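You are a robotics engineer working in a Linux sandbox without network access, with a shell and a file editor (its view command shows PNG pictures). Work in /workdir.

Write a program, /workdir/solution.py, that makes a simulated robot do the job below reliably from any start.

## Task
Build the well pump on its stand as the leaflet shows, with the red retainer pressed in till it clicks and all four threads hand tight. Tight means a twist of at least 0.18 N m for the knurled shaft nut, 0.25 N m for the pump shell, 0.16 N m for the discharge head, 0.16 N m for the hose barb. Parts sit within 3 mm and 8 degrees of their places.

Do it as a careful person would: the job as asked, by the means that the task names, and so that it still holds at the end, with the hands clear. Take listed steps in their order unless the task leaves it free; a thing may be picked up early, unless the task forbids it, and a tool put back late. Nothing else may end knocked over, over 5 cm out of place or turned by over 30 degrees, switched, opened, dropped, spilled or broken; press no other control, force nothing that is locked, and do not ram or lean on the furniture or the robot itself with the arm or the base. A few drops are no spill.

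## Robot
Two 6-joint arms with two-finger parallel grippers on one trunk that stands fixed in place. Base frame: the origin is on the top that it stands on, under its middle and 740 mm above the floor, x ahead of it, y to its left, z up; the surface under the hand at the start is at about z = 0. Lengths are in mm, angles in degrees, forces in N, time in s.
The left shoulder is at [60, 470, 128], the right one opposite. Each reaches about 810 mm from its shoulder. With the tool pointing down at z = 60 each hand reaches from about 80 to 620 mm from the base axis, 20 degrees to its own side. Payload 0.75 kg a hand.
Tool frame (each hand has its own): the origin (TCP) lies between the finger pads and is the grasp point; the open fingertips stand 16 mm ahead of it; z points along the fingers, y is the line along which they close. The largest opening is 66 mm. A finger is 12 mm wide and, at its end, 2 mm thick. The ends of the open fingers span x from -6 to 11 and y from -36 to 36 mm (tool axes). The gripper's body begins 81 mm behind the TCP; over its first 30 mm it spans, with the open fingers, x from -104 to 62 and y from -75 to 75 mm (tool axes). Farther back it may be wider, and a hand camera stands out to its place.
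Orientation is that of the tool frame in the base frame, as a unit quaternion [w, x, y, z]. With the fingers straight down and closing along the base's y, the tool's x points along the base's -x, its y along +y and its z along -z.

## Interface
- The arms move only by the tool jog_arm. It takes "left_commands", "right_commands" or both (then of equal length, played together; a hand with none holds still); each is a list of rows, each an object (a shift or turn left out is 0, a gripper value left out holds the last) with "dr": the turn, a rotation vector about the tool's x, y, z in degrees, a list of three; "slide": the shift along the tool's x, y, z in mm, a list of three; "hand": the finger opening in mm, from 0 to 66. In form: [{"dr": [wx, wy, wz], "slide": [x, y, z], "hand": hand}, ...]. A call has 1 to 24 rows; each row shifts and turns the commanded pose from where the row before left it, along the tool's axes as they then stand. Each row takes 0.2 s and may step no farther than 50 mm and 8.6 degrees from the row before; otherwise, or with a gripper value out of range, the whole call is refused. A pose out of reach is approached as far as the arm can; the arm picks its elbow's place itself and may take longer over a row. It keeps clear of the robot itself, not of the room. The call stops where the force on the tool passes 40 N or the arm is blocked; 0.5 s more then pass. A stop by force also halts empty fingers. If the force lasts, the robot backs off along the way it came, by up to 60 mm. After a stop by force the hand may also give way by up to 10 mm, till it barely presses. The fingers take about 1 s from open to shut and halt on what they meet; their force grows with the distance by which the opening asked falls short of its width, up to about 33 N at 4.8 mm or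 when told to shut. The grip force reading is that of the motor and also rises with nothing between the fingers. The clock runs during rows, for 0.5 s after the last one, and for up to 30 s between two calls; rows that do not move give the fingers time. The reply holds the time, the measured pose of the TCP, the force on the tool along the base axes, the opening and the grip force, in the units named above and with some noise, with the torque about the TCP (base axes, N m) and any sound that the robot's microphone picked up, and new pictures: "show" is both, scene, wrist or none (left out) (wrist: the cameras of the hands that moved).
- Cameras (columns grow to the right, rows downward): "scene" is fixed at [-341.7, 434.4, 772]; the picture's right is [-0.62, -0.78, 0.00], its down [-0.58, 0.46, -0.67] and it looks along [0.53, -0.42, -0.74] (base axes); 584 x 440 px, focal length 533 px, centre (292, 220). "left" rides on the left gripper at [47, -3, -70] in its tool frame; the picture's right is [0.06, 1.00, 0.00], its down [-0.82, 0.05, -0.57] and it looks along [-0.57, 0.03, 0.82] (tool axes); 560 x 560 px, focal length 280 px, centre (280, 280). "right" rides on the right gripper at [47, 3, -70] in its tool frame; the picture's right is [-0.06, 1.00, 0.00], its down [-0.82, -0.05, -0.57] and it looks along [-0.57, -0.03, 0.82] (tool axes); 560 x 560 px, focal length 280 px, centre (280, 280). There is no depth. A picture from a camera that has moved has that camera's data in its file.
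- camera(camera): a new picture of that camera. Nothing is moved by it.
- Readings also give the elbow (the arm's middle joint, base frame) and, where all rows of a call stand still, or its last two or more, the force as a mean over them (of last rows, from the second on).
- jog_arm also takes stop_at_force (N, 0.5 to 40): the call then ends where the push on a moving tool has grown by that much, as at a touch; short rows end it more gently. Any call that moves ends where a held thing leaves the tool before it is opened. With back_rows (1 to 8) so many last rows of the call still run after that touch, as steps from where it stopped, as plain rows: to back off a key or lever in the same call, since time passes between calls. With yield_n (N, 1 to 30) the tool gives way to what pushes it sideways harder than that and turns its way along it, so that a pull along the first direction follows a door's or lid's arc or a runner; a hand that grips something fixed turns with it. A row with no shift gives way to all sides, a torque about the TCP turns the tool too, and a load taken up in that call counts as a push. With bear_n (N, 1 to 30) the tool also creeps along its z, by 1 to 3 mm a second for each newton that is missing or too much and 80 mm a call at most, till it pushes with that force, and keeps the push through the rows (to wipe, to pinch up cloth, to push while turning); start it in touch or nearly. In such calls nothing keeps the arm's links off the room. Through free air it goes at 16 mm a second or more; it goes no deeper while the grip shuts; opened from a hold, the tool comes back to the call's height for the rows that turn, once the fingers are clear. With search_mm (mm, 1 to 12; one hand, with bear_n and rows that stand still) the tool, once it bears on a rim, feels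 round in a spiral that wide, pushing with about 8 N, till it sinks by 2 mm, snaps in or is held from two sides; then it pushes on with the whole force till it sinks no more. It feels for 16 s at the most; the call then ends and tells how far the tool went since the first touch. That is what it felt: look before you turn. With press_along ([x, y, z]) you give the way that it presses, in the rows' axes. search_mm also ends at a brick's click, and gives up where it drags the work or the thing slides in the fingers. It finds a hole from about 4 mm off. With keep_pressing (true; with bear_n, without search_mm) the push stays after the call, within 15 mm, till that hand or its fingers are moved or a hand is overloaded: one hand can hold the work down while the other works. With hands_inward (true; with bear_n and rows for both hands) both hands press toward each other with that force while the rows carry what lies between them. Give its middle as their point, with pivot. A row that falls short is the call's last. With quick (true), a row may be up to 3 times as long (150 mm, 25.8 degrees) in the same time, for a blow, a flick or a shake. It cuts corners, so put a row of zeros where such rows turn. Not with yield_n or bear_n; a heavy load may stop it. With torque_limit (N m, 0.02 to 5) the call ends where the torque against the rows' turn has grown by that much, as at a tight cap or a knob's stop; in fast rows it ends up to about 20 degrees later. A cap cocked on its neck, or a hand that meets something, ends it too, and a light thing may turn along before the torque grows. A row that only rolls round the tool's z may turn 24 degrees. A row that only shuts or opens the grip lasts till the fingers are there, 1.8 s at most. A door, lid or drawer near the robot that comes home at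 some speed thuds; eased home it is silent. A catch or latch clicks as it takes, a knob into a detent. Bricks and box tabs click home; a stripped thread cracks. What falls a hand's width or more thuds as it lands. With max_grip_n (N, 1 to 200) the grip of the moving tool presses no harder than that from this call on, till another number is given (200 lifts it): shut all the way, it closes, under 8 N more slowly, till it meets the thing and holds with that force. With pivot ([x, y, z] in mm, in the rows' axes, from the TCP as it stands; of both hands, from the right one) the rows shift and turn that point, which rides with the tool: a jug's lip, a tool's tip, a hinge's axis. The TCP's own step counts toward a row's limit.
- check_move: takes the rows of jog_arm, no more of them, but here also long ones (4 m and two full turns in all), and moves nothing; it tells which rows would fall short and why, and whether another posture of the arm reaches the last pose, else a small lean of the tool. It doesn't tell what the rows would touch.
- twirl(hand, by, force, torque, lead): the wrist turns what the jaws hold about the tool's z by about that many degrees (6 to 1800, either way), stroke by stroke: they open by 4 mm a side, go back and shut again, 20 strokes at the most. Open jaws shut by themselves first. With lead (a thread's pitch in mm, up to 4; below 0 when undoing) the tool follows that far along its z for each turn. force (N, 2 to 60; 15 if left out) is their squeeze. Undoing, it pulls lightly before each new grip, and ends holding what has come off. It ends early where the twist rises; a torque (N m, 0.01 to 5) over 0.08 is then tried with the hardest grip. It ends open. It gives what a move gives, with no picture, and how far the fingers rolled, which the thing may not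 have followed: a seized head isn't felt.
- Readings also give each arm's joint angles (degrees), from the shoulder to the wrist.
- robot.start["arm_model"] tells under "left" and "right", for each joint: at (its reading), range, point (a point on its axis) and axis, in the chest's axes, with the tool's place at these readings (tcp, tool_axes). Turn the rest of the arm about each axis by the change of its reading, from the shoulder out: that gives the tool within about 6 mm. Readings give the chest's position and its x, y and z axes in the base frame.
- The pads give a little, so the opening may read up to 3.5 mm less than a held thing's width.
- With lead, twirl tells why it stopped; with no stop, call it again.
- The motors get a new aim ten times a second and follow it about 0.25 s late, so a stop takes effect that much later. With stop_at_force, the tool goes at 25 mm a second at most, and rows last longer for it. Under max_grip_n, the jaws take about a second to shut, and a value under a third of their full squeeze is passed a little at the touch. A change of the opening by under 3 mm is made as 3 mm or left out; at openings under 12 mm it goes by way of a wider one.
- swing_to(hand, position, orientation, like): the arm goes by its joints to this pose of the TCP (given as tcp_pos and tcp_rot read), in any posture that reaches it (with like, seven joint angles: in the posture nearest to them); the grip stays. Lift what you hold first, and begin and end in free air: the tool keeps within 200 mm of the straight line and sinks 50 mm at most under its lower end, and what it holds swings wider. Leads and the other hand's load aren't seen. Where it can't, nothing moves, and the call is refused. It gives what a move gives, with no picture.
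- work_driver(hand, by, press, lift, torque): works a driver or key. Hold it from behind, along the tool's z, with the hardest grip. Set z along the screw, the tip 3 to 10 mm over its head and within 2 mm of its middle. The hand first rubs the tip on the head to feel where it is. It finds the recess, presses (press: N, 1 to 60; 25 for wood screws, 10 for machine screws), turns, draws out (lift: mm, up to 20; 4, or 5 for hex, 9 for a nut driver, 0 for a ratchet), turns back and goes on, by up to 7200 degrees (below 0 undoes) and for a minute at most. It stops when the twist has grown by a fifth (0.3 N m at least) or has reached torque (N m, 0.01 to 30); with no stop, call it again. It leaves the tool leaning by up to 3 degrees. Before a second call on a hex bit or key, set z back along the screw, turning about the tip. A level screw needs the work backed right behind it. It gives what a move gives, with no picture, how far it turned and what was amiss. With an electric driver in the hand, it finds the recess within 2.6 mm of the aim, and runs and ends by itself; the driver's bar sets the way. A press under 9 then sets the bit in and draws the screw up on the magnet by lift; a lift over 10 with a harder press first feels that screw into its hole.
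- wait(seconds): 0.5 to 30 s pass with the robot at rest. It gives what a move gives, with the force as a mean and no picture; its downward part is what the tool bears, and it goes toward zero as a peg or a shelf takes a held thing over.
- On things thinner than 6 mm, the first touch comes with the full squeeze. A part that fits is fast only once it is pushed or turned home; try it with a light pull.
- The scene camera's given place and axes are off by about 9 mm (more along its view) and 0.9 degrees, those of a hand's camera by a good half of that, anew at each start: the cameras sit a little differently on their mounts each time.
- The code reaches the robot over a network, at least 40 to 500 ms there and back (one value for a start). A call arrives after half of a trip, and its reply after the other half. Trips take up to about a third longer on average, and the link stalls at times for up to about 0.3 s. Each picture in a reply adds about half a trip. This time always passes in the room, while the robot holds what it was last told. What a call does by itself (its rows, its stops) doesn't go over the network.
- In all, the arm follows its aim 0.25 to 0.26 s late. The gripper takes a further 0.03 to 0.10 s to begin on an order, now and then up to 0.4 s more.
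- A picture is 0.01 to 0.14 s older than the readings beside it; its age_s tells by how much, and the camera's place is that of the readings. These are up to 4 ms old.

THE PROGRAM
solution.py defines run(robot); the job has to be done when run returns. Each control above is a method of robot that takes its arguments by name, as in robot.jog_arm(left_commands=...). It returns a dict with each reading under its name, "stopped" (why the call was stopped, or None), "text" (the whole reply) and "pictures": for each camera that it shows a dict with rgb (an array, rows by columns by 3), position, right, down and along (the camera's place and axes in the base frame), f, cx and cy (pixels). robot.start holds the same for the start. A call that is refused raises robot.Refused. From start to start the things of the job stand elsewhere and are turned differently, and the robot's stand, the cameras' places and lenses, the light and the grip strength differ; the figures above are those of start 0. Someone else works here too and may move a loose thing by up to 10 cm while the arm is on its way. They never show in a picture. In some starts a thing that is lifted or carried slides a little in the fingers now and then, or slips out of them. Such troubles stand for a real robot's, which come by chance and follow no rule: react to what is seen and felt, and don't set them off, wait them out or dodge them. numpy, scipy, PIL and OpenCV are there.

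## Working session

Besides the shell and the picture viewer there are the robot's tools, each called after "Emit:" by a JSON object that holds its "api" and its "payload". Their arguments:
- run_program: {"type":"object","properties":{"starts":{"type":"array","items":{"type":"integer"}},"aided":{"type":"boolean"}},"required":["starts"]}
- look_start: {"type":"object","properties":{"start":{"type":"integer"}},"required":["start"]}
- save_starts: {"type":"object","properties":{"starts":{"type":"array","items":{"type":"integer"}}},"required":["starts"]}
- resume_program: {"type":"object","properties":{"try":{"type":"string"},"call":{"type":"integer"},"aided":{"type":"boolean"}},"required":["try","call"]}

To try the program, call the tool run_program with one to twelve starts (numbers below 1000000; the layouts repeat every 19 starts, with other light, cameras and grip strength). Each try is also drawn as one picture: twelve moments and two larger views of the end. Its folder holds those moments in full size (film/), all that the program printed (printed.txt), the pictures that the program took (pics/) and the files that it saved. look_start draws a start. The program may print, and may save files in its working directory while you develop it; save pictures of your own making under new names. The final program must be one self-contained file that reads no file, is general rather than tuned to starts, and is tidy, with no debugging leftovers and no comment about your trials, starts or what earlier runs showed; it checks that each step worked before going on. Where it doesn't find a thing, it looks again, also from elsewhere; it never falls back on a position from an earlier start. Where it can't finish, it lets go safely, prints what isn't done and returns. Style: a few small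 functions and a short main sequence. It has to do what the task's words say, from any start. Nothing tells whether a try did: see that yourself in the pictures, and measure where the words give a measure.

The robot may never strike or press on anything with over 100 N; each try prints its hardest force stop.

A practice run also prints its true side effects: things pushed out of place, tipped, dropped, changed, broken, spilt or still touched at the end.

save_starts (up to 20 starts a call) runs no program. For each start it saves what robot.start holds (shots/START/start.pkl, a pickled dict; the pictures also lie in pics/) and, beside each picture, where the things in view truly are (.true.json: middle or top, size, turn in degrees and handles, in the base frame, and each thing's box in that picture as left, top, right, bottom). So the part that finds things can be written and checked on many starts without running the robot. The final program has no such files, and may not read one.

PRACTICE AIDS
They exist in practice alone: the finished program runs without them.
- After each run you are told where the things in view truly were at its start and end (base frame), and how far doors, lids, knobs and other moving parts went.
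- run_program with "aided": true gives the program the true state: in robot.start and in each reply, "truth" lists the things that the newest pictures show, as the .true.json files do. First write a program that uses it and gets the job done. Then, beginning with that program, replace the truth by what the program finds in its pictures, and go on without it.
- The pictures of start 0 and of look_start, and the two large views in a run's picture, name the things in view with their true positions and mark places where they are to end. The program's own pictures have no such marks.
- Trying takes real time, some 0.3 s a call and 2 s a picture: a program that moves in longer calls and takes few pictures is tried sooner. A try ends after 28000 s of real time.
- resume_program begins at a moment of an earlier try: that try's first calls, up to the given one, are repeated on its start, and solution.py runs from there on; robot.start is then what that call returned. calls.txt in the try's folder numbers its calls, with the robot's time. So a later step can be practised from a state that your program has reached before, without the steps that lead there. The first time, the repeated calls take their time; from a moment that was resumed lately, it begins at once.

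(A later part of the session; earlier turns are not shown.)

```bash
cd /workdir && cat src/d_calib* src/e_parts* src/f_find* src/g_plan*
```

```text
# ---------------------------------------------------------------- calibration

def feature_matches(pictures):
    """Points seen twice: the two pictures' numbers and the two lines of sight in the camera's axes."""
    sift = cv2.SIFT_create(1500, contrastThreshold=0.02, enable_precise_upscale=True)
    found, matches = [], []
    for i, picture in enumerate(pictures):
        points, looks = sift.detectAndCompute(cv2.cvtColor(picture['rgb'], cv2.COLOR_RGB2GRAY), None)
        pixels = np.array([p.pt for p in points]) + 0.5 - (picture['cx'], picture['cy'])
        rays = np.c_[pixels / picture['f'], np.ones(len(points))]
        for j, (other_rays, other_looks) in enumerate(found):
            for best, second in cv2.BFMatcher().knnMatch(looks, other_looks, k=2):
                a, b = rays[best.queryIdx], other_rays[best.trainIdx]
                if best.distance < 0.7 * second.distance and length(a - b) > 0.015:
                    matches.append([i, j, *a, *b])
        found.append((rays, looks))
    matches = np.array(matches)
    return matches[:, 0].astype(int), matches[:, 1].astype(int), matches[:, 2:5], matches[:, 5:]


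def fingertip_edges(side):
    """The end of an open finger, and the two edges that run back from it."""
    c = finger_corners(FULL_OPEN, side)
    return segments(c[[0, 0, 2]], [c[2], 0.6 * c[0] + 0.4 * c[4], 0.8 * c[2] + 0.1 * (c[6] + c[7])], 15)


def camera_shift(arm, shots):
    """How far the camera sits from its given place, by where it sees the open fingers."""
    angles, width, picture = shots[0]
    backdrop = np.percentile([shot[2]['rgb'] for shot in shots], 75, axis=0)
    view = View(arm, angles, width, dict(picture, rgb=backdrop))
    view.clear[:] = 1
    fingers = Wire(np.vstack([fingertip_edges(side) for side in (-1, 1)]))
    T = search(fingers, view.tool, [view], [20, 20, 20, 0, 0, 0], rounds=6, count=20000)
    T, _ = refine(fingers, T, [view], [5, 5, 5, 0, 0, 0])
    dbg('fingers', _)  #DBG
    return (inverse(T) @ view.tool @ arm.mount_error)[:3, 3]


def calibrate(arm, shots, matches):
    """Finds the joint offsets and the camera's mount under which matched lines of sight meet. Tells whether they do."""
    first, second, rays_a, rays_b = matches
    mounts = [inverse(arm.forward(angles)) @ camera_of(picture) for angles, _, picture in shots]

    def misses(values):
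        error = nudged(np.eye(4), values[6:])
        cameras = np.array([arm.forward(angles + values[:6]) @ error @ mount
                            for (angles, _, _), mount in zip(shots, mounts)])
        a = np.einsum('nij,nj->ni', cameras[first, :3, :3], rays_a)
        b = np.einsum('nij,nj->ni', cameras[second, :3, :3], rays_b)
        base = cameras[first, :3, 3] - cameras[second, :3, 3]
        line_a = np.einsum('nji,nj->ni', cameras[first, :3, :2], np.cross(base, b))
        line_b = np.einsum('nji,nj->ni', cameras[second, :3, :2], np.cross(base, a))
        return shots[0][2]['f'] * (np.cross(base, b) * a).sum(1) / np.hypot(length(line_a), length(line_b) + 1e-6)

    likely = np.r_[np.zeros(6), camera_shift(arm, shots), np.zeros(3)]
    spread = np.array([0.01, 0.4, 0.4, 2, 2, 2, 0.3, 0.3, 0.3, 0.5, 0.5, 0.5])
    pairs = first * len(shots) + second
    share = np.minimum(1, 40 / np.bincount(pairs)[pairs])
    values = likely.copy()
    for scale in np.geomspace(12, 0.7, 25):
        miss = misses(values)
        J = np.array([(misses(values + d) - miss) * 1e3 for d in np.eye(12) * 1e-3]).T
        weight = share / (2 * scale * (1 + (miss / scale) ** 2)) ** 2
        normal = J.T @ (J * weight[:, None]) + np.diag(spread ** -2.0)
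        values -= np.linalg.solve(normal, J.T @ (weight * miss) + (values - likely) / spread ** 2)
    arm.offsets, arm.mount_error = values[:6], nudged(np.eye(4), values[6:])
    dbg('calib', arm.side, values, len(miss), (abs(miss) < 1).sum(), np.median(abs(miss)[abs(miss) < 2]))  #DBG
    return (abs(miss) < 1).sum() > 150


def find_heading(arm, shots):
    """Finds the offset of the first joint, which only the trunk's foot can tell. Returns False if that is not seen."""
    views = best_views([View(arm, *shot) for shot in shots], 40 * Z)
    T = search(TRUNK, np.eye(4), views, [25, 3, 2, 0, 0, 0], count=1500)
    T, support = refine(TRUNK, T, views, [2, 2, 2, 0, 0, 0])
    dbg('trunk', T[:3, 3], support)  #DBG
    arm.offsets[0] += yaw_of(-arm.shoulder) - yaw_of(T[:3, 3] - arm.shoulder)
    return support > 0.3


def triangulated(views, matches):
    """The places of the matched points."""
    first, second, *rays = matches
    cameras = np.array([view.camera for view in views])
    a, b = (np.einsum('nij,nj->ni', cameras[k, :3, :3], ray / length(ray)[:, None]) for k, ray in zip(matches, rays))
    base, across = cameras[second, :3, 3] - cameras[first, :3, 3], np.cross(a, b)
    depth = (np.cross(base, b) * across).sum(1) / length(across) ** 2
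    met = (abs((base * across).sum(1)) < 1.5 * length(across)) & (length(across) > 0.1) & (depth > 0)
    return (cameras[first, :3, 3] + depth[:, None] * a)[met]


# ---------------------------------------------------------------- the parts and the leaflet

def tube(bore, radius, top, foot=0):
    return [(bore, foot), (radius, foot), (radius, top), (bore, top)]


def hexagon(flats, height):
    return circle(flats / 3 ** 0.5, height, 6)


class Kind:
    """A kind of part: its shape, how it looks from above, and where it is gripped.

    top is a ring on its upper side (inner radius, outer radius, height), colour that ring's against the table's;
    waist is the diameter and the height at which the fingers take it; side is the side on which it is laid out.
    """

    def __init__(self, name, side, profiles, top, colour, waist):
        self.name, self.side, self.shape = name, side, Shape(profiles)
        self.top, self.colour, self.waist = top, colour, waist


SCREEN = Kind('inlet screen', 'right', [tube(25.5, 28, 26)],
              top=(24, 29, 26), colour=(0.25, -0.22, -0.35), waist=(56, 18))
IMPELLER = Kind('impeller', 'left', [tube(12.9, 20.1, 8.1), tube(6.2, 9.5, 20, 2)],
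                top=(12, 20, 8), colour=(0.3, -0.2, -0.23), waist=(19, 15.5))
DIFFUSER = Kind('diffuser', 'left', [[(21.8, 0), (24.5, 0), (24.5, 20.1), (21.4, 20.1), (21.4, 22.6), (10, 22.6),
                                      (10, 18), (21.8, 18)]],
                top=(8, 24, 22), colour=(-0.43, -0.24, -0.41), waist=(49, 10))
SLEEVE = Kind('bearing sleeve', 'left', [[(4.3, 0), (9.4, 0), (9.4, 12), (5.1, 12), (4.3, 11.2)]],
              top=(0, 9, 12), colour=(-0.5, -0.22, -0.39), waist=(19, 8))
NUT = Kind('shaft nut', 'left', [[(4.1, 0), (14.1, 0), (14.1, 12), (4.9, 12), (4.1, 11.2)]],
           top=(4, 14, 12), colour=(0.1, 0.0, 0.5), waist=(27, 7))
SHELL = Kind('pump shell', 'right', [tube(25.5, 28, 156)],
             top=(24, 29, 156), colour=(0.35, -0.27, -0.39), waist=(56, 130))
HEAD = Kind('discharge head', 'right', [[(9, 0), (25, 0), (25, 10.6), (28.2, 10.6), (28.2, 27.6), (26, 30.4),
                                         (20, 30.4), (20, 41.5), (15.8, 41.5), (15.8, 22.5), (9, 22.5)]],
            top=(9, 28, 30), colour=(-0.25, -0.52, -0.85), waist=(56, 20))
POPPET = Kind('valve poppet', 'right', [[(0, 0), (6.8, 0), (6.8, 9.9), (14, 9.9), (14, 12.8), (6, 12.8), (6, 41.6),
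                                         (0, 41.6)]],
              top=(0, 14, 13), colour=(0.3, -0.23, -0.33), waist=(12, 36))
RETAINER = Kind('retainer', 'right', [[(8, 0), (14.3, 0), (15.8, 2), (15.8, 6), (18.5, 6), (18.5, 14), (6.5, 14),
                                       (6.5, 2)]],
                top=(6, 18, 14), colour=(0.0, 0.85, -0.3), waist=(37, 12))
BARB = Kind('hose barb', 'right', [[(20, 0), (25.3, 0), (25.3, 24), (23.4, 26.2), (11.4, 26.2), (11.4, 58), (8.7, 58),
                                    (8.7, 22), (20, 22)]],
            top=(9, 25, 26), colour=(-0.2, 0.16, 0.58), waist=(50, 14))
STAND = Kind('stand', None, [[(0, 10), (28.5, 10), (28.5, 18), (24.5, 18), (24.5, 57), (21.7, 57), (21.7, 60), (0, 60)],
                             tube(0, 4, 186, 158)],
             top=(30, 62, 10), colour=(-0.17, -0.8, -0.44), waist=None)
PLAINEST_FIRST = [HEAD, RETAINER, BARB, POPPET, SHELL, SCREEN, DIFFUSER, IMPELLER, NUT, SLEEVE]
PLATE = np.array([[60, 60, 10], [-60, 60, 10], [-60, -60, 10], [60, -60, 10]])
TRUNK = Shape([[(0, 0), (50.3, 0), (50.3, 46.5), (46, 51.5), (0, 51.5)]], cores=[tube(0, 38, 51.5, 40)])


class Step:
    """A step of the leaflet. Heights are those of the part's foot over the table.

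    seat: where it ends. rest: where it is let go, if that is higher. drop: how much higher still it may be let go.
    gates: where it meets something that it has little play on. tight: below this it takes a firm push.
    thread: the pitch of its thread and the twist that makes it tight.
    """

    def __init__(self, kind, seat, gates, rest=None, drop=0, tight=0, thread=None):
        self.kind, self.seat, self.gates, self.drop, self.tight, self.thread = kind, seat, gates, drop, tight, thread
        self.rest = rest or seat
        self.symmetry = 60 if kind is IMPELLER else 10    # the steps in which it may be turned about the axis


LEAFLET = [
    Step(SCREEN, 18, [186, 57], drop=25),
    *(step for rise in range(0, 100, 20) for step in (Step(IMPELLER, 60 + rise, [184, 156], tight=153),
                                                      Step(DIFFUSER, 57 + rise, [168, 62 + rise]))),
    Step(SLEEVE, 160, [186]),
    Step(NUT, 172, [186], rest=179, thread=(1.25, 0.18)),
    Step(SHELL, 44, [157], rest=50, thread=(2, 0.25)),
    Step(HEAD, 190, [200], rest=196, thread=(2, 0.16)),
    Step(POPPET, 204, [223]),
    Step(RETAINER, 226, [244], rest=228.5),
    Step(BARB, 220, [240], rest=226, thread=(2, 0.16))]


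class Part:
    def __init__(self, kind, pose):
        self.kind, self.pose = kind, pose

    def hull(self):
        return apply(self.pose, self.kind.shape.hull)


def pump_shape(steps):
    """The stand with these steps done. Its x axis points at the label and at a corner of the shaft."""
    profiles = [profile + (0, step.seat) for step in steps for profile in step.kind.shape.profiles]
    edges = np.vstack([polygon(PLATE, 40), segments(hexagon(11.8, 60), hexagon(11.8, 153), 25)])
    return Shape(STAND.shape.profiles + profiles, edges, cores=[tube(0, 5.9, 158, 58)])

# ---------------------------------------------------------------- finding things

CELL = 2.0
TABLE = np.stack(np.meshgrid(np.arange(-110, 380, CELL), np.arange(-460, 460, CELL), 0.0, indexing='ij'), -1)[:, :, 0]
FOUND, STILL_THERE = 0.42, 0.33    # the share of its edges that a thing has to show: anywhere, and at its known place


def colours_at(views, points):
    """Each view's colours at the points, and how much it counts there: most from above."""
    colours, weights = [], []
    for view in views:
        pixels, sight = view.project(points), view.eye - points
        colours.append(sample(view.colour, pixels))
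        weights.append(sample(view.clear, pixels) * np.maximum(sight[..., 2] / length(sight) - 0.45, 0) ** 2)
    return np.array(colours), np.array(weights)


def table_colour(views):
    colours, weights = colours_at(views, TABLE[35:195:4, 50:-50:4])
    return np.median(colours[weights > 0.02], axis=0)


def likeness(colours, colour):
    """Above 0 where colours, taken against the table's, are nearer to this colour than to the table's."""
    scale = np.array([0.5, 1, 1])
    nearer = length(colours * scale) - 1.3 * length((colours - colour) * scale)
    return np.clip(nearer / length(colour * scale), -0.3, 1)


def likely_poses(kind, views, table, taken, count, lying=False):
    """The poses on the table, outside the taken circles, at which the colours are most like a part of this kind."""
    (inner, outer, height), shape = kind.top, kind.shape
    grid = np.dstack(np.mgrid[-50:51, -50:51]) * CELL
    if lying:
        height, turns = 1.5 * shape.radius, [turn(Z * yaw) for yaw in range(0, 180, 15)]
        attitudes = [T @ shift(Z * shape.radius) @ turn(Y * 90) @ shift(-Z * shape.height / 2) for T in turns]
        outside = [(abs(grid @ T[:2, :2]) - (shape.height / 2, 0.8 * shape.radius)).max(-1) for T in turns]
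    else:
        attitudes, outside = [np.eye(4)], [np.where(length(grid) < inner, 1, length(grid) - outer)]
    colours, weights = colours_at(views, TABLE + Z * (height + 6))
    like = (likeness(colours - table, kind.colour) * weights).sum(0) / (weights.sum(0) + 0.02)
    masks = [(far <= 0, abs(far - 11) < 5) for far in outside]
    score = np.array([cv2.filter2D(like, -1, 1.3 * on / on.sum() - around / around.sum()) for on, around in masks])
    for place, reach in taken:
        score[:, length(TABLE[..., :2] - place[:2]) < reach + 0.5 * outer] = -1
    for _ in range(count):
        attitude, row, column = np.unravel_index(score.argmax(), score.shape)
        if score.max() > 0.25:
            yield shift(TABLE[row, column] + 6 * Z) @ attitudes[attitude]
        score[:, length(TABLE - TABLE[row, column]) < outer + 12] = -1


def even_spots(views, table, middle):
    """Spots about a middle where a part can be set down, the evenest and nearest first."""
    colours, weights = colours_at(views, TABLE + 4 * Z)
    mosaic = ((colours - table) * weights[..., None]).sum(0) / (weights.sum(0)[..., None] + 1e-6)
    change = length(np.dstack(np.gradient(cv2.GaussianBlur(mosaic, (0, 0), 1.5), axis=(0, 1))))
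    rough = cv2.dilate(change + (weights.sum(0) < 0.03), cv2.getStructuringElement(cv2.MORPH_ELLIPSE, (33, 33)))
    cost = (100 * rough + length(TABLE - middle) / 100)[::6, ::6].ravel()
    return TABLE[::6, ::6].reshape(-1, 3)[cost.argsort()[:300]]


def best_views(views, point, count=5):
    """The views that show a point unhidden and from nearest."""
    shown = [view for view in views if sample(view.clear, view.project(point + circle(12, 0, 8))[None]).mean() > 0.7]
    return sorted(shown, key=lambda view: length(view.eye - point))[:count]


def locate(kind, T, views):
    """Fits a part that stands, leans or lies about at T. Returns its pose and the share of its edges found."""
    shape, lying = kind.shape, tilt_of(T) > 45
    views = best_views(views, apply(T, Z * (shape.height / 2 if lying else kind.top[2])))
    fits = []
    for tilt, count in ((0, 500), (28, 3000)):
        spread = [6, 6, 5 + shape.height / 8, 10 + tilt / 3, 10, 0] if lying else [6, 6, 5, tilt, tilt, 0]
        found = search(shape, T, views, spread, count=count + 3000 * lying)
        fits.append(refine(shape, found, views, [2, 2, 2, spread[3] / 4, spread[4] / 4, 0]))
    return max(fits, key=lambda fit: fit[1] + 0.03 * (tilt_of(fit[0]) < 0.1))


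def end_for_end(kind, T):
    return T @ shift(Z * kind.shape.height) @ turn(X * 180)


def label_seen(T, views):
    """How much of the shell's teal label the views show at its upper end, less what they show at the lower one."""
    rings = np.array([circle(28, z, 90) for z in (*range(100, 140, 4), *range(20, 60, 4))])
    points, outward, seen = apply(T, rings), (rings * (1, 1, 0)) @ T[:3, :3].T, 0
    for view in views:
        shown = (sample(view.clear, view.project(points)) > 0.9) & (((view.eye - points) * outward).sum(-1) > 0)
        if shown.any():
            colours = sample(view.colour, view.project(points))
            _, red, green = (colours - np.median(colours[shown], axis=0)).transpose(2, 0, 1)
            teal = shown & (red < -0.3) & (green - red > 0.3)
            seen += teal[:10].sum() - teal[10:].sum()
    dbg('label', seen)  #DBG
    return seen


def turned_to_socket(T, views):
    """An impeller's pose, turned so that its x axis points at a corner of its hexagonal hole."""
    socket, views = Wire(polygon(hexagon(12.1, 20), 10)), best_views(views, apply(T, 20 * Z)) or views
    poses = [T @ turn(Z * angle) for angle in range(0, 60, 10)]
    return max((refine(socket, each, views, [0.3, 0.3, 0.1, 0.1, 0.1, 5]) for each in poses), key=lambda fit: fit[1])[0]


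def locate_stand(shape, place, views):
    """Fits the stand about at a place. Returns its pose and the share of its edges found."""
    views = best_views(views, place + 40 * Z, 6)
    plate = Wire(polygon(PLATE, 30))
    poses = [search(plate, shift(place) @ turn(Z * yaw), views, [15, 15, 2, 0, 0, 15], count=3000)
             for yaw in (0, 30, 60)]
    T = max((refine(plate, each, views, [2, 2, 1, 0, 0, 2]) for each in poses), key=lambda fit: fit[1])[0]

    def lettering(side):
        colours, weights = colours_at(views, apply(side, np.mgrid[42:53, -28:29, 10:11][..., 0].T))
        weights = weights * (colours[..., 1] < 0.15)    # not the brass
        white = (colours[..., :2].sum(-1) * weights).sum((1, 2)) / (weights.sum((1, 2)) + 1e-9)
        return np.percentile(white[weights.sum((1, 2)) > 0.2 * weights.sum((1, 2)).max()], 30)

    sides = [T @ turn(Z * angle) for angle in range(0, 360, 90)]
    return refine(shape, max(sides, key=lettering), views, [2, 2, 2, 0.5, 0.5, 1])


def leaflet_surface(points):
    """Points all over the leaflet, which is the plane behind the parts that holds most of the given points."""
    points = points[(abs(points - (420, 0, 205)) < (190, 400, 195)).all(1)]
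    a, b, c = points[CHANCE.integers(len(points), size=(3, 300))]
    normals = np.cross(b - a, c - a)
    near = abs(points @ normals.T - (a * normals).sum(1)) < 4 * length(normals)
    points = points[near[:, near.sum(0).argmax()]]
    plane = np.linalg.lstsq(np.c_[np.ones(len(points)), points[:, 1:]], points[:, 0], rcond=None)[0]
    low, high = np.percentile(points[:, 1], [0.5, 99.5])
    y, z = (grid.ravel() for grid in np.mgrid[low - 30:high + 30:22j, 0:280:15j])
    return np.c_[plane[0] + plane[1] * y + plane[2] * z, y, z]


# ---------------------------------------------------------------- room to move

GRIPPER = np.array([[[-30, -80, -115], [30, 80, -76]], [[25, -14, -125], [62, 14, -68]],
                    [[-110, -32, -150], [-30, 32, -84]], [[-42, -45, -240], [42, 45, -115]]])    # boxes, tool frame
GRIPPER_CORNERS = np.array([[box[i, 0], box[j, 1], box[k, 2]] for box in GRIPPER for i, j, k in np.ndindex(2, 2, 2)])
WALL = 498    # the left elbow meets a wall beyond this y


def robot_surface(arms):
    """Points all over the trunk and the feet of the arms."""
    foot = [circle(r, z, 24) for r, z in ((50, 8), (50, 28), (50, 47), (45, 68), (33, 88), (33, 108))]
    neck = [circle(24, z, 10) - X * 0.3 * (z - 110) for z in range(125, 480, 20)]
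    bases = [circle(r, z, 30) + arm.shoulder * (1, 1, 0)
             for arm in arms for r, z in ((98, 15), (70, 45), (65, 75), (60, 110), (55, 145))]
    return np.vstack(foot + neck + bases)


def slack(arm, angles):
    """How many degrees a posture is from a joint's end, the wrist's dead point, full stretch and the wall."""
    elbow = arm.chain(angles)[0]
    return min(168 - abs(angles[[0, 3, 5]]).max(), 75 - angles[1], angles[2] - 14, 158 - angles[2],
               angles[4] - 14, 120 - angles[4], (WALL - elbow[1, 3]) / 5)


def room(arm, angles, opening, points, load=None):
    """How far the arm and its load keep from the points and the table, beyond what each of its parts needs."""
    _, wrist, T = arm.chain(angles)
    local = apply(inverse(T), points)
    local = local[length(local + 80 * Z) < 260]
    body = np.maximum(GRIPPER[:, 0] - local[:, None], local[:, None] - GRIPPER[:, 1]).max(2)
    back, aside = 15.5 - local[:, 2], abs(local[:, 1]) - opening / 2
    fingers = np.max([abs(local[:, 0] - 3) - 5 - 0.3 * back, -aside, aside - 2 - 0.42 * back, -back, back - 92], axis=0)
    forearm = apply(inverse(wrist), points)
    forearm[:, 2] -= np.clip(forearm[:, 2], -arm.links[1], 0)
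    gaps = [body.min(initial=99) - 6, fingers.min(initial=99) - 2, length(forearm).min() - 48,
            apply(T, GRIPPER_CORNERS)[:, 2].min() - 16]
    if load:
        shape, held = load.kind.shape, apply(inverse(load.pose), local)
        outside = [length(held[:, :2]) - shape.radius, -held[:, 2], held[:, 2] - shape.height]
        gaps.append(np.max(outside, axis=0).min(initial=99))
    return min(gaps)


def route(arm, goal, points):
    """A way from where the arm is to a posture, clear of the points: the direct one, or one by way of others."""
    start = arm.posture
    tips = np.vstack([PADS + 5 * Z] + ([arm.load.hull()] if arm.load else []))

    def clear(angles):
        return min(room(arm, angles, arm.width, points, arm.load), apply(arm.forward(angles), tips)[:, 2].min() - 8)

    ends = [(arm.forward(angles), clear(angles)) for angles in (start, goal)]
    least = min(slack(arm, start), slack(arm, goal), 0) - 0.5

    def passable(angles, margin):
        away = [length(gap(end, arm.forward(angles))) for end, _ in ends]
        needed = min(margin, *(there - 2 + margin / 150 * far for (_, there), far in zip(ends, away)))
        return slack(arm, angles) >= least and clear(angles) >= needed

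    for margin in (22, 15, 9):
        for attempt in range(250):
            stops = [start]
            for share in np.sort(CHANCE.uniform(-0.1, 1.1, min(attempt, 1 + attempt % 2)).clip(0, 1)):
                step = np.r_[CHANCE.normal(0, 0.4, 2), CHANCE.uniform(0, 1), CHANCE.normal(0, 0.06, 3)]
                between = arm.forward(start + share * (goal - start))
                stops.append(arm.solve(nudged(between, step * min(40 + 4 * attempt, 260))))
            legs = list(zip(stops, stops[1:] + [goal]))
            if all(passable(angles, margin) for angles in stops[1:]):
                if all(passable(angles, margin) for a, b in legs for angles in arm.sweep(b, a, fine=2)):
                    if attempt > 100 or margin < 22: dbg('route', margin, attempt)  #DBG
                    return [angles for a, b in legs for angles in arm.sweep(b, a) + [b]][:-1]
    raise Trouble('there is no free way for the %s arm' % arm.side)


def awkwardness(arm, poses, opening, points, load=None):
    """What it costs to stand in each of these poses; infinite where the arm cannot."""
    cost = 0
    for T in poses:
        angles = arm.solve(T)
        free = slack(arm, angles)
        space = room(arm, angles, opening, points, load) if free > 0 else -1
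        if space < 0:
            return np.inf
        cost = max(cost, 12 / (2 + space) + 20 / (3 + free) + (abs(angles[3]) + abs(angles[5])) / 200)
    return cost
```

```bash
cd /workdir && cat src/h_bench* src/i_hand*
```

```text
# ---------------------------------------------------------------- the bench

# Views over the left half of the table (x, y, z, yaw, pitch); the right arm takes them mirrored.
TOUR = np.array([(200, 240, 250, 0, -10), (60, 185, 240, 0, -10), (110, 180, 222, -60, 0), (130, 180, 222, -135, -5),
                 (170, 130, 215, -115, 35), (190, 110, 215, -75, 20), (200, 120, 215, -35, 35), (220, 160, 215, 10, 10),
                 (180, 70, 225, -75, 35), (170, 230, 240, -45, -15)])
ELSEWHERE = np.array([(260, 250, 235, -100, -15), (230, 300, 235, -30, -12), (60, 220, 235, -110, -15)])
PARKED = (200, 260, 250, -30, -12)


def viewpoint(arm, x, y, z, yaw, pitch):
    return tool([x, y * arm.sign, z], yaw * arm.sign, pitch)


def on_pump(arm, height, angle=0.0):
    return arm.stand @ shift(Z * height) @ turn(Z * angle)


def on_axis(arm, T):
    return length((inverse(arm.stand) @ T)[:2, 3]) < 15


def sits(arm, step, T, highest):
    """Whether a step's part at T stands straight on the pump, no higher than that. Small parts measure less well."""
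    T, play = inverse(arm.stand) @ T, 2 if step.kind.shape.radius > 19 else 3.5
    return length(T[:2, 3]) < 2 * play and step.seat - play - 1 < T[2, 3] < highest + play and tilt_of(T) < 3 * play


class Bench:
    """What is known of the table: the loose parts, the stand, what is built on it, and the fixed things."""

    def __init__(self, robot):
        self.arms = [Arm(robot, 'right'), Arm(robot, 'left')]
        self.busy = self.arms[-1]    # the other arm is out of the way
        self.parts, self.done, self.pump = [], [], pump_shape([])
        self.mishaps = 0    # in the step at hand
        self.fixed = robot_surface(self.arms)

    @property
    def todo(self):
        return LEAFLET[len(self.done):]

    def missing(self):
        """The kinds of the parts that are still needed and whose places are not known."""
        return list((Counter(step.kind for step in self.todo) - Counter(part.kind for part in self.parts)).elements())

    def on_pump(self):
        """The part that is on the pump but not yet done with, in a list."""
        return [part for part in self.parts if on_axis(self.busy, part.pose)][-1:]

    def placed(self, step):
        """Whether the step's part has got down the pump as far as it goes without a turn or a click."""
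        return any(sits(self.busy, step, part.pose, step.rest) for part in self.on_pump())

    def nearer_arm(self):
        """The arm that reaches the top of the pump more easily."""
        return min(self.arms, key=lambda arm: length(arm.stand[:3, 3] - arm.shoulder) + 20 * (arm is not self.busy))

    def move_stand(self, change):
        for arm in self.arms:
            arm.stand = change @ arm.stand

    def finish(self, step):
        self.parts.remove(*self.on_pump())
        self.done.append(step)
        self.pump = pump_shape(self.done)
        look_at_stand(self, self.busy, [self.busy.look()])

    def ranked(self, options):
        """Options in the order of their costs; after mishaps, those that are nearly as good get their turn."""
        return sorted(options, key=lambda option: option[0] + CHANCE.normal(0, 0.7 * self.mishaps))

    def obstacles(self, arm, without=None):
        """Points on everything that this arm has to keep clear of."""
        plate = np.mgrid[-60:61:20, -60:61:20, 10:11].reshape(3, -1).T
        return np.vstack([self.fixed, apply(arm.stand, np.vstack([self.pump.hull, plate]))]
                         + [part.hull() for part in self.parts if part is not without])

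    def taken(self, arm):
        """The circles on the table where no further part can be."""
        return ([(np.zeros(3), 52), (arm.stand[:3, 3], 30)] + [(each.shoulder, 115) for each in self.arms]
                + [(apply(part.pose, Z * z), part.kind.shape.radius) for part in self.parts
                   for z in np.arange(10, part.kind.shape.height, 30)])

    def travel(self, arm, T, **options):
        if arm is not self.busy:
            self.park()
            self.busy = arm
        arm.follow(route(arm, arm.solve(T), self.obstacles(arm)), **options)

    def park(self):
        self.travel(self.busy, viewpoint(self.busy, *PARKED))

    def shape_on_axis(self, step):
        """The shape of a step's part, as far as the pump lets it be seen."""
        cores = [profile - (0, step.rest) for profile in self.pump.profiles]
        return Shape(step.kind.shape.profiles, cores=cores)


def find_stand(bench, arm, views):
    """Looks for the stand anywhere on the table. Tells whether it was found."""
    for T in likely_poses(STAND, views, arm.table, [], 3):
        T, support = locate_stand(bench.pump, T[:3, 3] * (1, 1, 0), views)
        dbg('stand', T[:3, 3], yaw_of(T[:, 0]), support)  #DBG
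        if support > FOUND:
            arm.stand = T
            return True
    return False


def look_at_stand(bench, arm, views):
    """Measures anew where the stand is, since it shifts a little as it is worked on. Tells whether it was seen."""
    close, wide = (refine(bench.pump, T, views, [2, 2, 0, 0, 0, 1])
                   for T in (arm.stand, search(bench.pump, arm.stand, views, [6, 6, 0, 0, 0, 8], count=800)))
    T, support = wide if wide[1] > close[1] + 0.02 else close
    dbg('stand', gap(arm.stand, T)[[0, 1, 5]], support)  #DBG
    if support > STILL_THERE:
        bench.move_stand(T @ inverse(arm.stand))
    return support > STILL_THERE


def find_parts(bench, arm, views, kinds):
    """Adds the missing parts of these kinds that the views show, standing or else lying."""
    for kind in (kind for kind in PLAINEST_FIRST if kind in kinds):
        for lying in (False, True):
            count = bench.missing().count(kind)
            for T in likely_poses(kind, views, arm.table, bench.taken(arm), count + 4, lying) if count else ():
                poses = [T, end_for_end(kind, T)] if lying else [T]
                T, support = max((locate(kind, each, views) for each in poses), key=lambda fit: fit[1])
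                dbg('found' if support > FOUND else 'not', kind.name, T[:3, 3], tilt_of(T), support)  #DBG
                if support > FOUND and kind is SHELL:
                    label = label_seen(T, views)
                    if abs(label) > 8 or not lying:
                        bench.parts.append(Part(kind, end_for_end(kind, T) if label < -8 else T))
                elif support > FOUND:
                    bench.parts.append(Part(kind, turned_to_socket(T, views) if kind is IMPELLER else T))
                if kind not in bench.missing():
                    break


def find_on_axis(bench, arm, views):
    """Adds the next part if it has come to rest on the pump, where it is most likely in its place."""
    step = bench.todo[0]
    shape, views = bench.shape_on_axis(step), best_views(views, on_pump(arm, step.rest)[:3, 3])
    heights = [step.rest, *np.arange(step.seat, max(step.gates) + 9, 10)]
    fits = [measure(shape, on_pump(arm, z), views, 6, 15) for z in heights]
    fits = [(support + 0.05 * sits(arm, step, T, step.rest), T) for T, support in fits
            if (inverse(arm.stand) @ T)[2, 3] > step.seat - 3]
    support, T = max(fits, key=lambda fit: fit[0], default=(0, None))
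    if fits: dbg('on axis', (inverse(arm.stand) @ T)[:3, 3], tilt_of(T), support)  #DBG
    if support > FOUND + 0.02:
        bench.parts.append(Part(step.kind, turned_to_socket(T, views) if step.kind is IMPELLER else T))


def own_kinds(arm):
    return [step.kind for step in LEAFLET if step.kind.side == arm.side]


def survey(bench, arm):
    """The arm looks over its half of the table, calibrates itself, and finds the stand and the parts there."""
    shots = []
    for aside in (0, 1, -1):
        for place in TOUR + aside * np.array([8, 0, 5, -8, 0]):
            arm.follow(arm.sweep(arm.solve(viewpoint(arm, *place))), look=True)
            shots = shots[-15:] + [arm.shot()]
        matches = feature_matches([picture for _, _, picture in shots])
        if calibrate(arm, shots, matches) and find_heading(arm, shots):
            views = [View(arm, *shot) for shot in shots]
            arm.table = table_colour(views)
            if find_stand(bench, arm, views):
                arm.spots = even_spots(views, arm.table, np.array([200, 210 * arm.sign, 0]))
                bench.fixed = np.vstack([bench.fixed, leaflet_surface(triangulated(views, matches))])
                return find_parts(bench, arm, views, own_kinds(arm))
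    raise Trouble('the %s arm has not found its bearings' % arm.side)


def take_stock(bench):
    """Finds everything on the table; an arm that has missed a part looks again from elsewhere."""
    for arm in bench.arms:
        arm.go(shift([-20, 0, 25]) @ arm.pose, viewpoint(arm, *PARKED))
    for arm in bench.arms:
        survey(bench, arm)
    for arm in bench.arms:
        if set(bench.missing()) & set(own_kinds(arm)):
            look_around(bench, arm)


def look_around(bench, arm):
    """Looks over the arm's half of the table again, from other places, and finds the things there anew."""
    views = []
    for place in np.vstack([TOUR[:-1], ELSEWHERE]):
        T = viewpoint(arm, *place + CHANCE.uniform(-1, 1, 5) * (20, 20, 0, 15, 5) + (0, 0, 10, 0, 0))
        if awkwardness(arm, [T], FULL_OPEN + 20, bench.obstacles(arm)) < 5:
            bench.travel(arm, T, hand=FULL_OPEN, look=True)
            views.append(arm.look())
    if not look_at_stand(bench, arm, best_views(views, on_pump(arm, 60)[:3, 3])):
        if not find_stand(bench, arm, views):
            raise Trouble('the stand is not to be seen')
        for each in bench.arms:
            each.stand = arm.stand
    for part in list(bench.parts):
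        near = best_views(views, apply(part.pose, Z * part.kind.top[2]))
        if on_axis(arm, part.pose):
            bench.parts.remove(part)
        elif part.pose[1, 3] * arm.sign > -40 and len(near) > 1:
            part.pose, support = measure(part.kind.shape, part.pose, near, 4, 5)
            if support < FOUND:
                dbg('gone', part.kind.name, part.pose[:3, 3], support)  #DBG
                bench.parts.remove(part)
    if bench.todo[0].kind in bench.missing():
        find_on_axis(bench, arm, views)
    find_parts(bench, arm, views, own_kinds(arm) + [bench.todo[0].kind])


# ---------------------------------------------------------------- taking and setting down

HOVER = 45.0    # how far over a part the hand looks at it
LIGHT, FIRM = 7.0, 27.0    # the push for what slides on, and for what is a tight fit


def opening_for(kind):
    return min(kind.waist[0] + 15, FULL_OPEN)


def grip_at(height, yaw, pitch):
    """The tool's pose in the frame of the part that it holds."""
    return tool(Z * height, yaw, pitch) @ shift(-PADS)


def hover(T):
    """The tool's pose from which its open fingers come down round a part."""
    up = Z - T[:3, 1] * T[2, 1]
    return shift(HOVER * up / length(up)) @ T


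def over(arm, place, height):
    """The tool's pose when what it holds is that high over a place."""
    return shift(arm.stand[:3, 2] * height) @ place @ inverse(arm.load.pose)


def height_over(arm, place):
    return (arm.pose @ arm.load.pose - place)[:3, 3] @ arm.stand[:3, 2]


def holds(arm):
    return arm.load is not None and -6 < arm.width - arm.load.kind.waist[0] < 3


def grips_on(bench, part, height, pitches):
    """The ways to take a part at this height of it: the cost, the arm, the yaw and the pitch."""
    rest_of_it = apply(part.pose, part.kind.shape.hull[part.kind.shape.hull[:, 2] > height + 25])
    for arm in bench.arms:
        points = np.vstack([bench.obstacles(arm, part), rest_of_it])
        for pitch in pitches:
            for yaw in range(0, 360, 10):
                T = part.pose @ grip_at(height, yaw, pitch)
                if abs(T[2, 1]) < 0.42 and T[2, 2] < -0.4:
                    cost = awkwardness(arm, [T, hover(T)], opening_for(part.kind), points) + 15 * abs(T[2, 1])
                    if cost < np.inf:
                        yield cost + 3 * (arm.side != part.kind.side), arm, yaw, pitch


def look_at(bench, arm, part, views):
    """Measures a part anew, with one more picture."""
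    views.append(arm.look())
    shape = bench.shape_on_axis(bench.todo[0]) if on_axis(arm, part.pose) else part.kind.shape
    T, support = measure(shape, part.pose, views, 8, 8)
    dbg('look', part.kind.name, gap(part.pose, T), support)  #DBG
    if support < FOUND:
        raise Trouble('the %s is not where it was' % part.kind.name)
    part.pose = T


def pick(bench, arm, part, grip):
    """Grips a part, and lifts it unless it sits on the pump."""
    kind, views, arm.heard = part.kind, [], ''
    dbg('pick', arm.side, kind.name, part.pose[:3, 3], tilt_of(part.pose), 'pitch', 180 - tilt_of(grip))  #DBG
    bench.travel(arm, hover(part.pose @ grip), hand=opening_for(kind), look=True)
    look_at(bench, arm, part, views)
    arm.go(hover(part.pose @ grip), part.pose @ grip, step=12, look=True)
    look_at(bench, arm, part, views)
    arm.trim(part.pose @ grip, PADS, (1.8, 1.8, 1.8))
    if kind is IMPELLER:
        T = turned_to_socket(part.pose, views)
        dbg('socket', wrap(turn_of(inverse(T) @ part.pose)[2], 60))  #DBG
        part.pose = T @ turn(Z * 60 * round(turn_of(inverse(T) @ part.pose)[2] / 60))
    arm.grip(0)
    dbg('gripped', arm.width, gap(arm.pose, part.pose @ grip))  #DBG
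    arm.load = Part(kind, inverse(arm.pose) @ part.pose)
    arm.load.pose[1, 3] -= apply(arm.load.pose, apply(grip, PADS))[1]
    bench.parts.remove(part)
    if not holds(arm):
        raise Trouble('the fingers missed the %s' % kind.name)
    if not on_axis(arm, part.pose):
        arm.go(hover(arm.pose), step=15)


def look_at_load(arm):
    """Measures the part in the fingers anew. Returns the view with that part left out."""
    view, load = arm.look(), arm.load
    if not holds(arm):
        raise Trouble('the %s has slipped out of the fingers' % load.kind.name)
    T, support = measure(load.kind.shape, view.tool @ load.pose, [view], 9, 20)
    dbg('load', gap(load.pose, inverse(view.tool) @ T), support, arm.width)  #DBG
    if support < 0.9 * STILL_THERE:
        raise Trouble('the %s has slid in the fingers' % load.kind.name)
    load.pose = inverse(view.tool) @ T
    view.cover(apply(T, load.kind.shape.hull))
    return view


def press(arm, place, lowest, seat=-np.inf, tight=-np.inf):
    """Brings the held part down over a place, as far as the lowest height or till it stays. Returns its height.

    Short of its seat the push grows with what the part lags behind: up to a light one, or a firm one below tight.
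    """
    force, height = 0.0, height_over(arm, place)
    while height > lowest + 1 and not arm.clicked:
        most, give = FIRM if height < tight else LIGHT, arm.give(arm.angles)[1]
        aim = max(height - np.clip((LIGHT + 2) * give, 5, 9), lowest)
        force = np.clip(force, 0, max(most + 2 - (height - aim) / give, 0))
        went_on = arm.feel(over(arm, place, aim), force)
        before, height = height, height_over(arm, place)
        force += (height - aim) / give
        dbg('press', (inverse(place) @ arm.pose @ arm.load.pose)[:3, 3], gap(over(arm, place, height), arm.pose)[3:], force, arm.reply.get(arm.side + '_mean force'))  #DBG
        if not went_on or (before - height < 1 and (force > most or height < seat + 0.8)):
            break
    return height


def draw_back(arm):
    """Draws the open fingers back, as far as the arm can."""
    ways = [arm.pose @ shift(-Z * back) for back in (35, 25, 15, 5)]
    arm.go(next((T for T in ways if slack(arm, arm.solve(T)) > -4), ways[-1]), step=10, look=True)


def withdraw(arm, opening):
    arm.settle(5)
    arm.load = None
    arm.grip(opening)
    draw_back(arm)


def release(bench, arm, shape, *places):
    """Lets go, and measures where the part has come to rest: where it was held or at one of the places."""
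    kind, places = arm.load.kind, (arm.pose @ arm.load.pose,) + places
    withdraw(arm, opening_for(kind))
    views = [arm.look()]
    T, support = max((measure(shape, place, views, 8, 15) for place in places), key=lambda fit: fit[1])
    dbg('released', kind.name, gap(places[-1], T), support)  #DBG
    if support < FOUND:
        raise Trouble('the %s has not stayed where it was put' % kind.name)
    bench.parts.append(Part(kind, T))


def resting_place(bench, arm, load):
    """Where a held part can be set down with room round it: upright if the grip allows it, else lying."""
    shape, points = load.kind.shape, bench.obstacles(arm)
    square = turn(Z * (90 - yaw_of(load.pose[1, :3])))    # turns the fingers' closing line to y
    for lean in (0, 90, -90):
        attitude = turn(Y * lean) @ square
        hull = apply(attitude, shape.hull)
        attitude = shift(-np.r_[hull[:, :2].mean(0), hull[:, 2].min()]) @ attitude
        low = points[points[:, 2] < 120, :2]
        reach = (max(shape.radius, shape.height / 2) if lean else shape.radius) + 32
        for spot in [spot for spot in arm.spots if length(low - spot[:2]).min() > reach][:25]:
            places = [shift(spot) @ turn(Z * yaw) @ attitude for yaw in range(0, 360, 15)]
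            costs = [awkwardness(arm, [shift(Z * z) @ place @ inverse(load.pose) for z in (0, HOVER)],
                                 opening_for(load.kind), points) for place in places]
            if min(costs) < 6:
                return places[np.argmin(costs)]
    return None


def set_down(bench, arm):
    """Sets the held part down on a free spot of the table."""
    place = resting_place(bench, arm, arm.load)
    if place is None:
        raise Trouble('there is no place to set the %s down' % arm.load.kind.name)
    dbg('set down', place[:3, 3], tilt_of(place))  #DBG
    bench.travel(arm, over(arm, place, HOVER), look=True)
    look_at_load(arm)
    arm.go(over(arm, place, 25), step=8)
    press(arm, place, -8)
    release(bench, arm, arm.load.kind.shape)


def rearrange(bench, parts):
    """Takes one of the parts in whatever grip is possible, and sets it down where it is easier to take."""
    height = min(parts[0].kind.waist[1], 85)
    pitches = [*range(-60, 61, 10), -140, -130, 130, 140]
    options = [(cost + abs(pitch) / 20, part, arm, yaw, pitch) for part in parts
               for cost, arm, yaw, pitch in grips_on(bench, part, height, pitches)]

    @cache
    def can_be_set_down(arm, pitch):
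        return resting_place(bench, arm, Part(parts[0].kind, inverse(grip_at(height, 0, pitch)))) is not None

    for _, part, arm, yaw, pitch in bench.ranked(options):
        if can_be_set_down(arm, pitch):
            pick(bench, arm, part, grip_at(height, yaw, pitch))
            look_at_load(arm)
            return set_down(bench, arm)
    raise Trouble('the %s cannot be gripped' % parts[0].kind.name)
```

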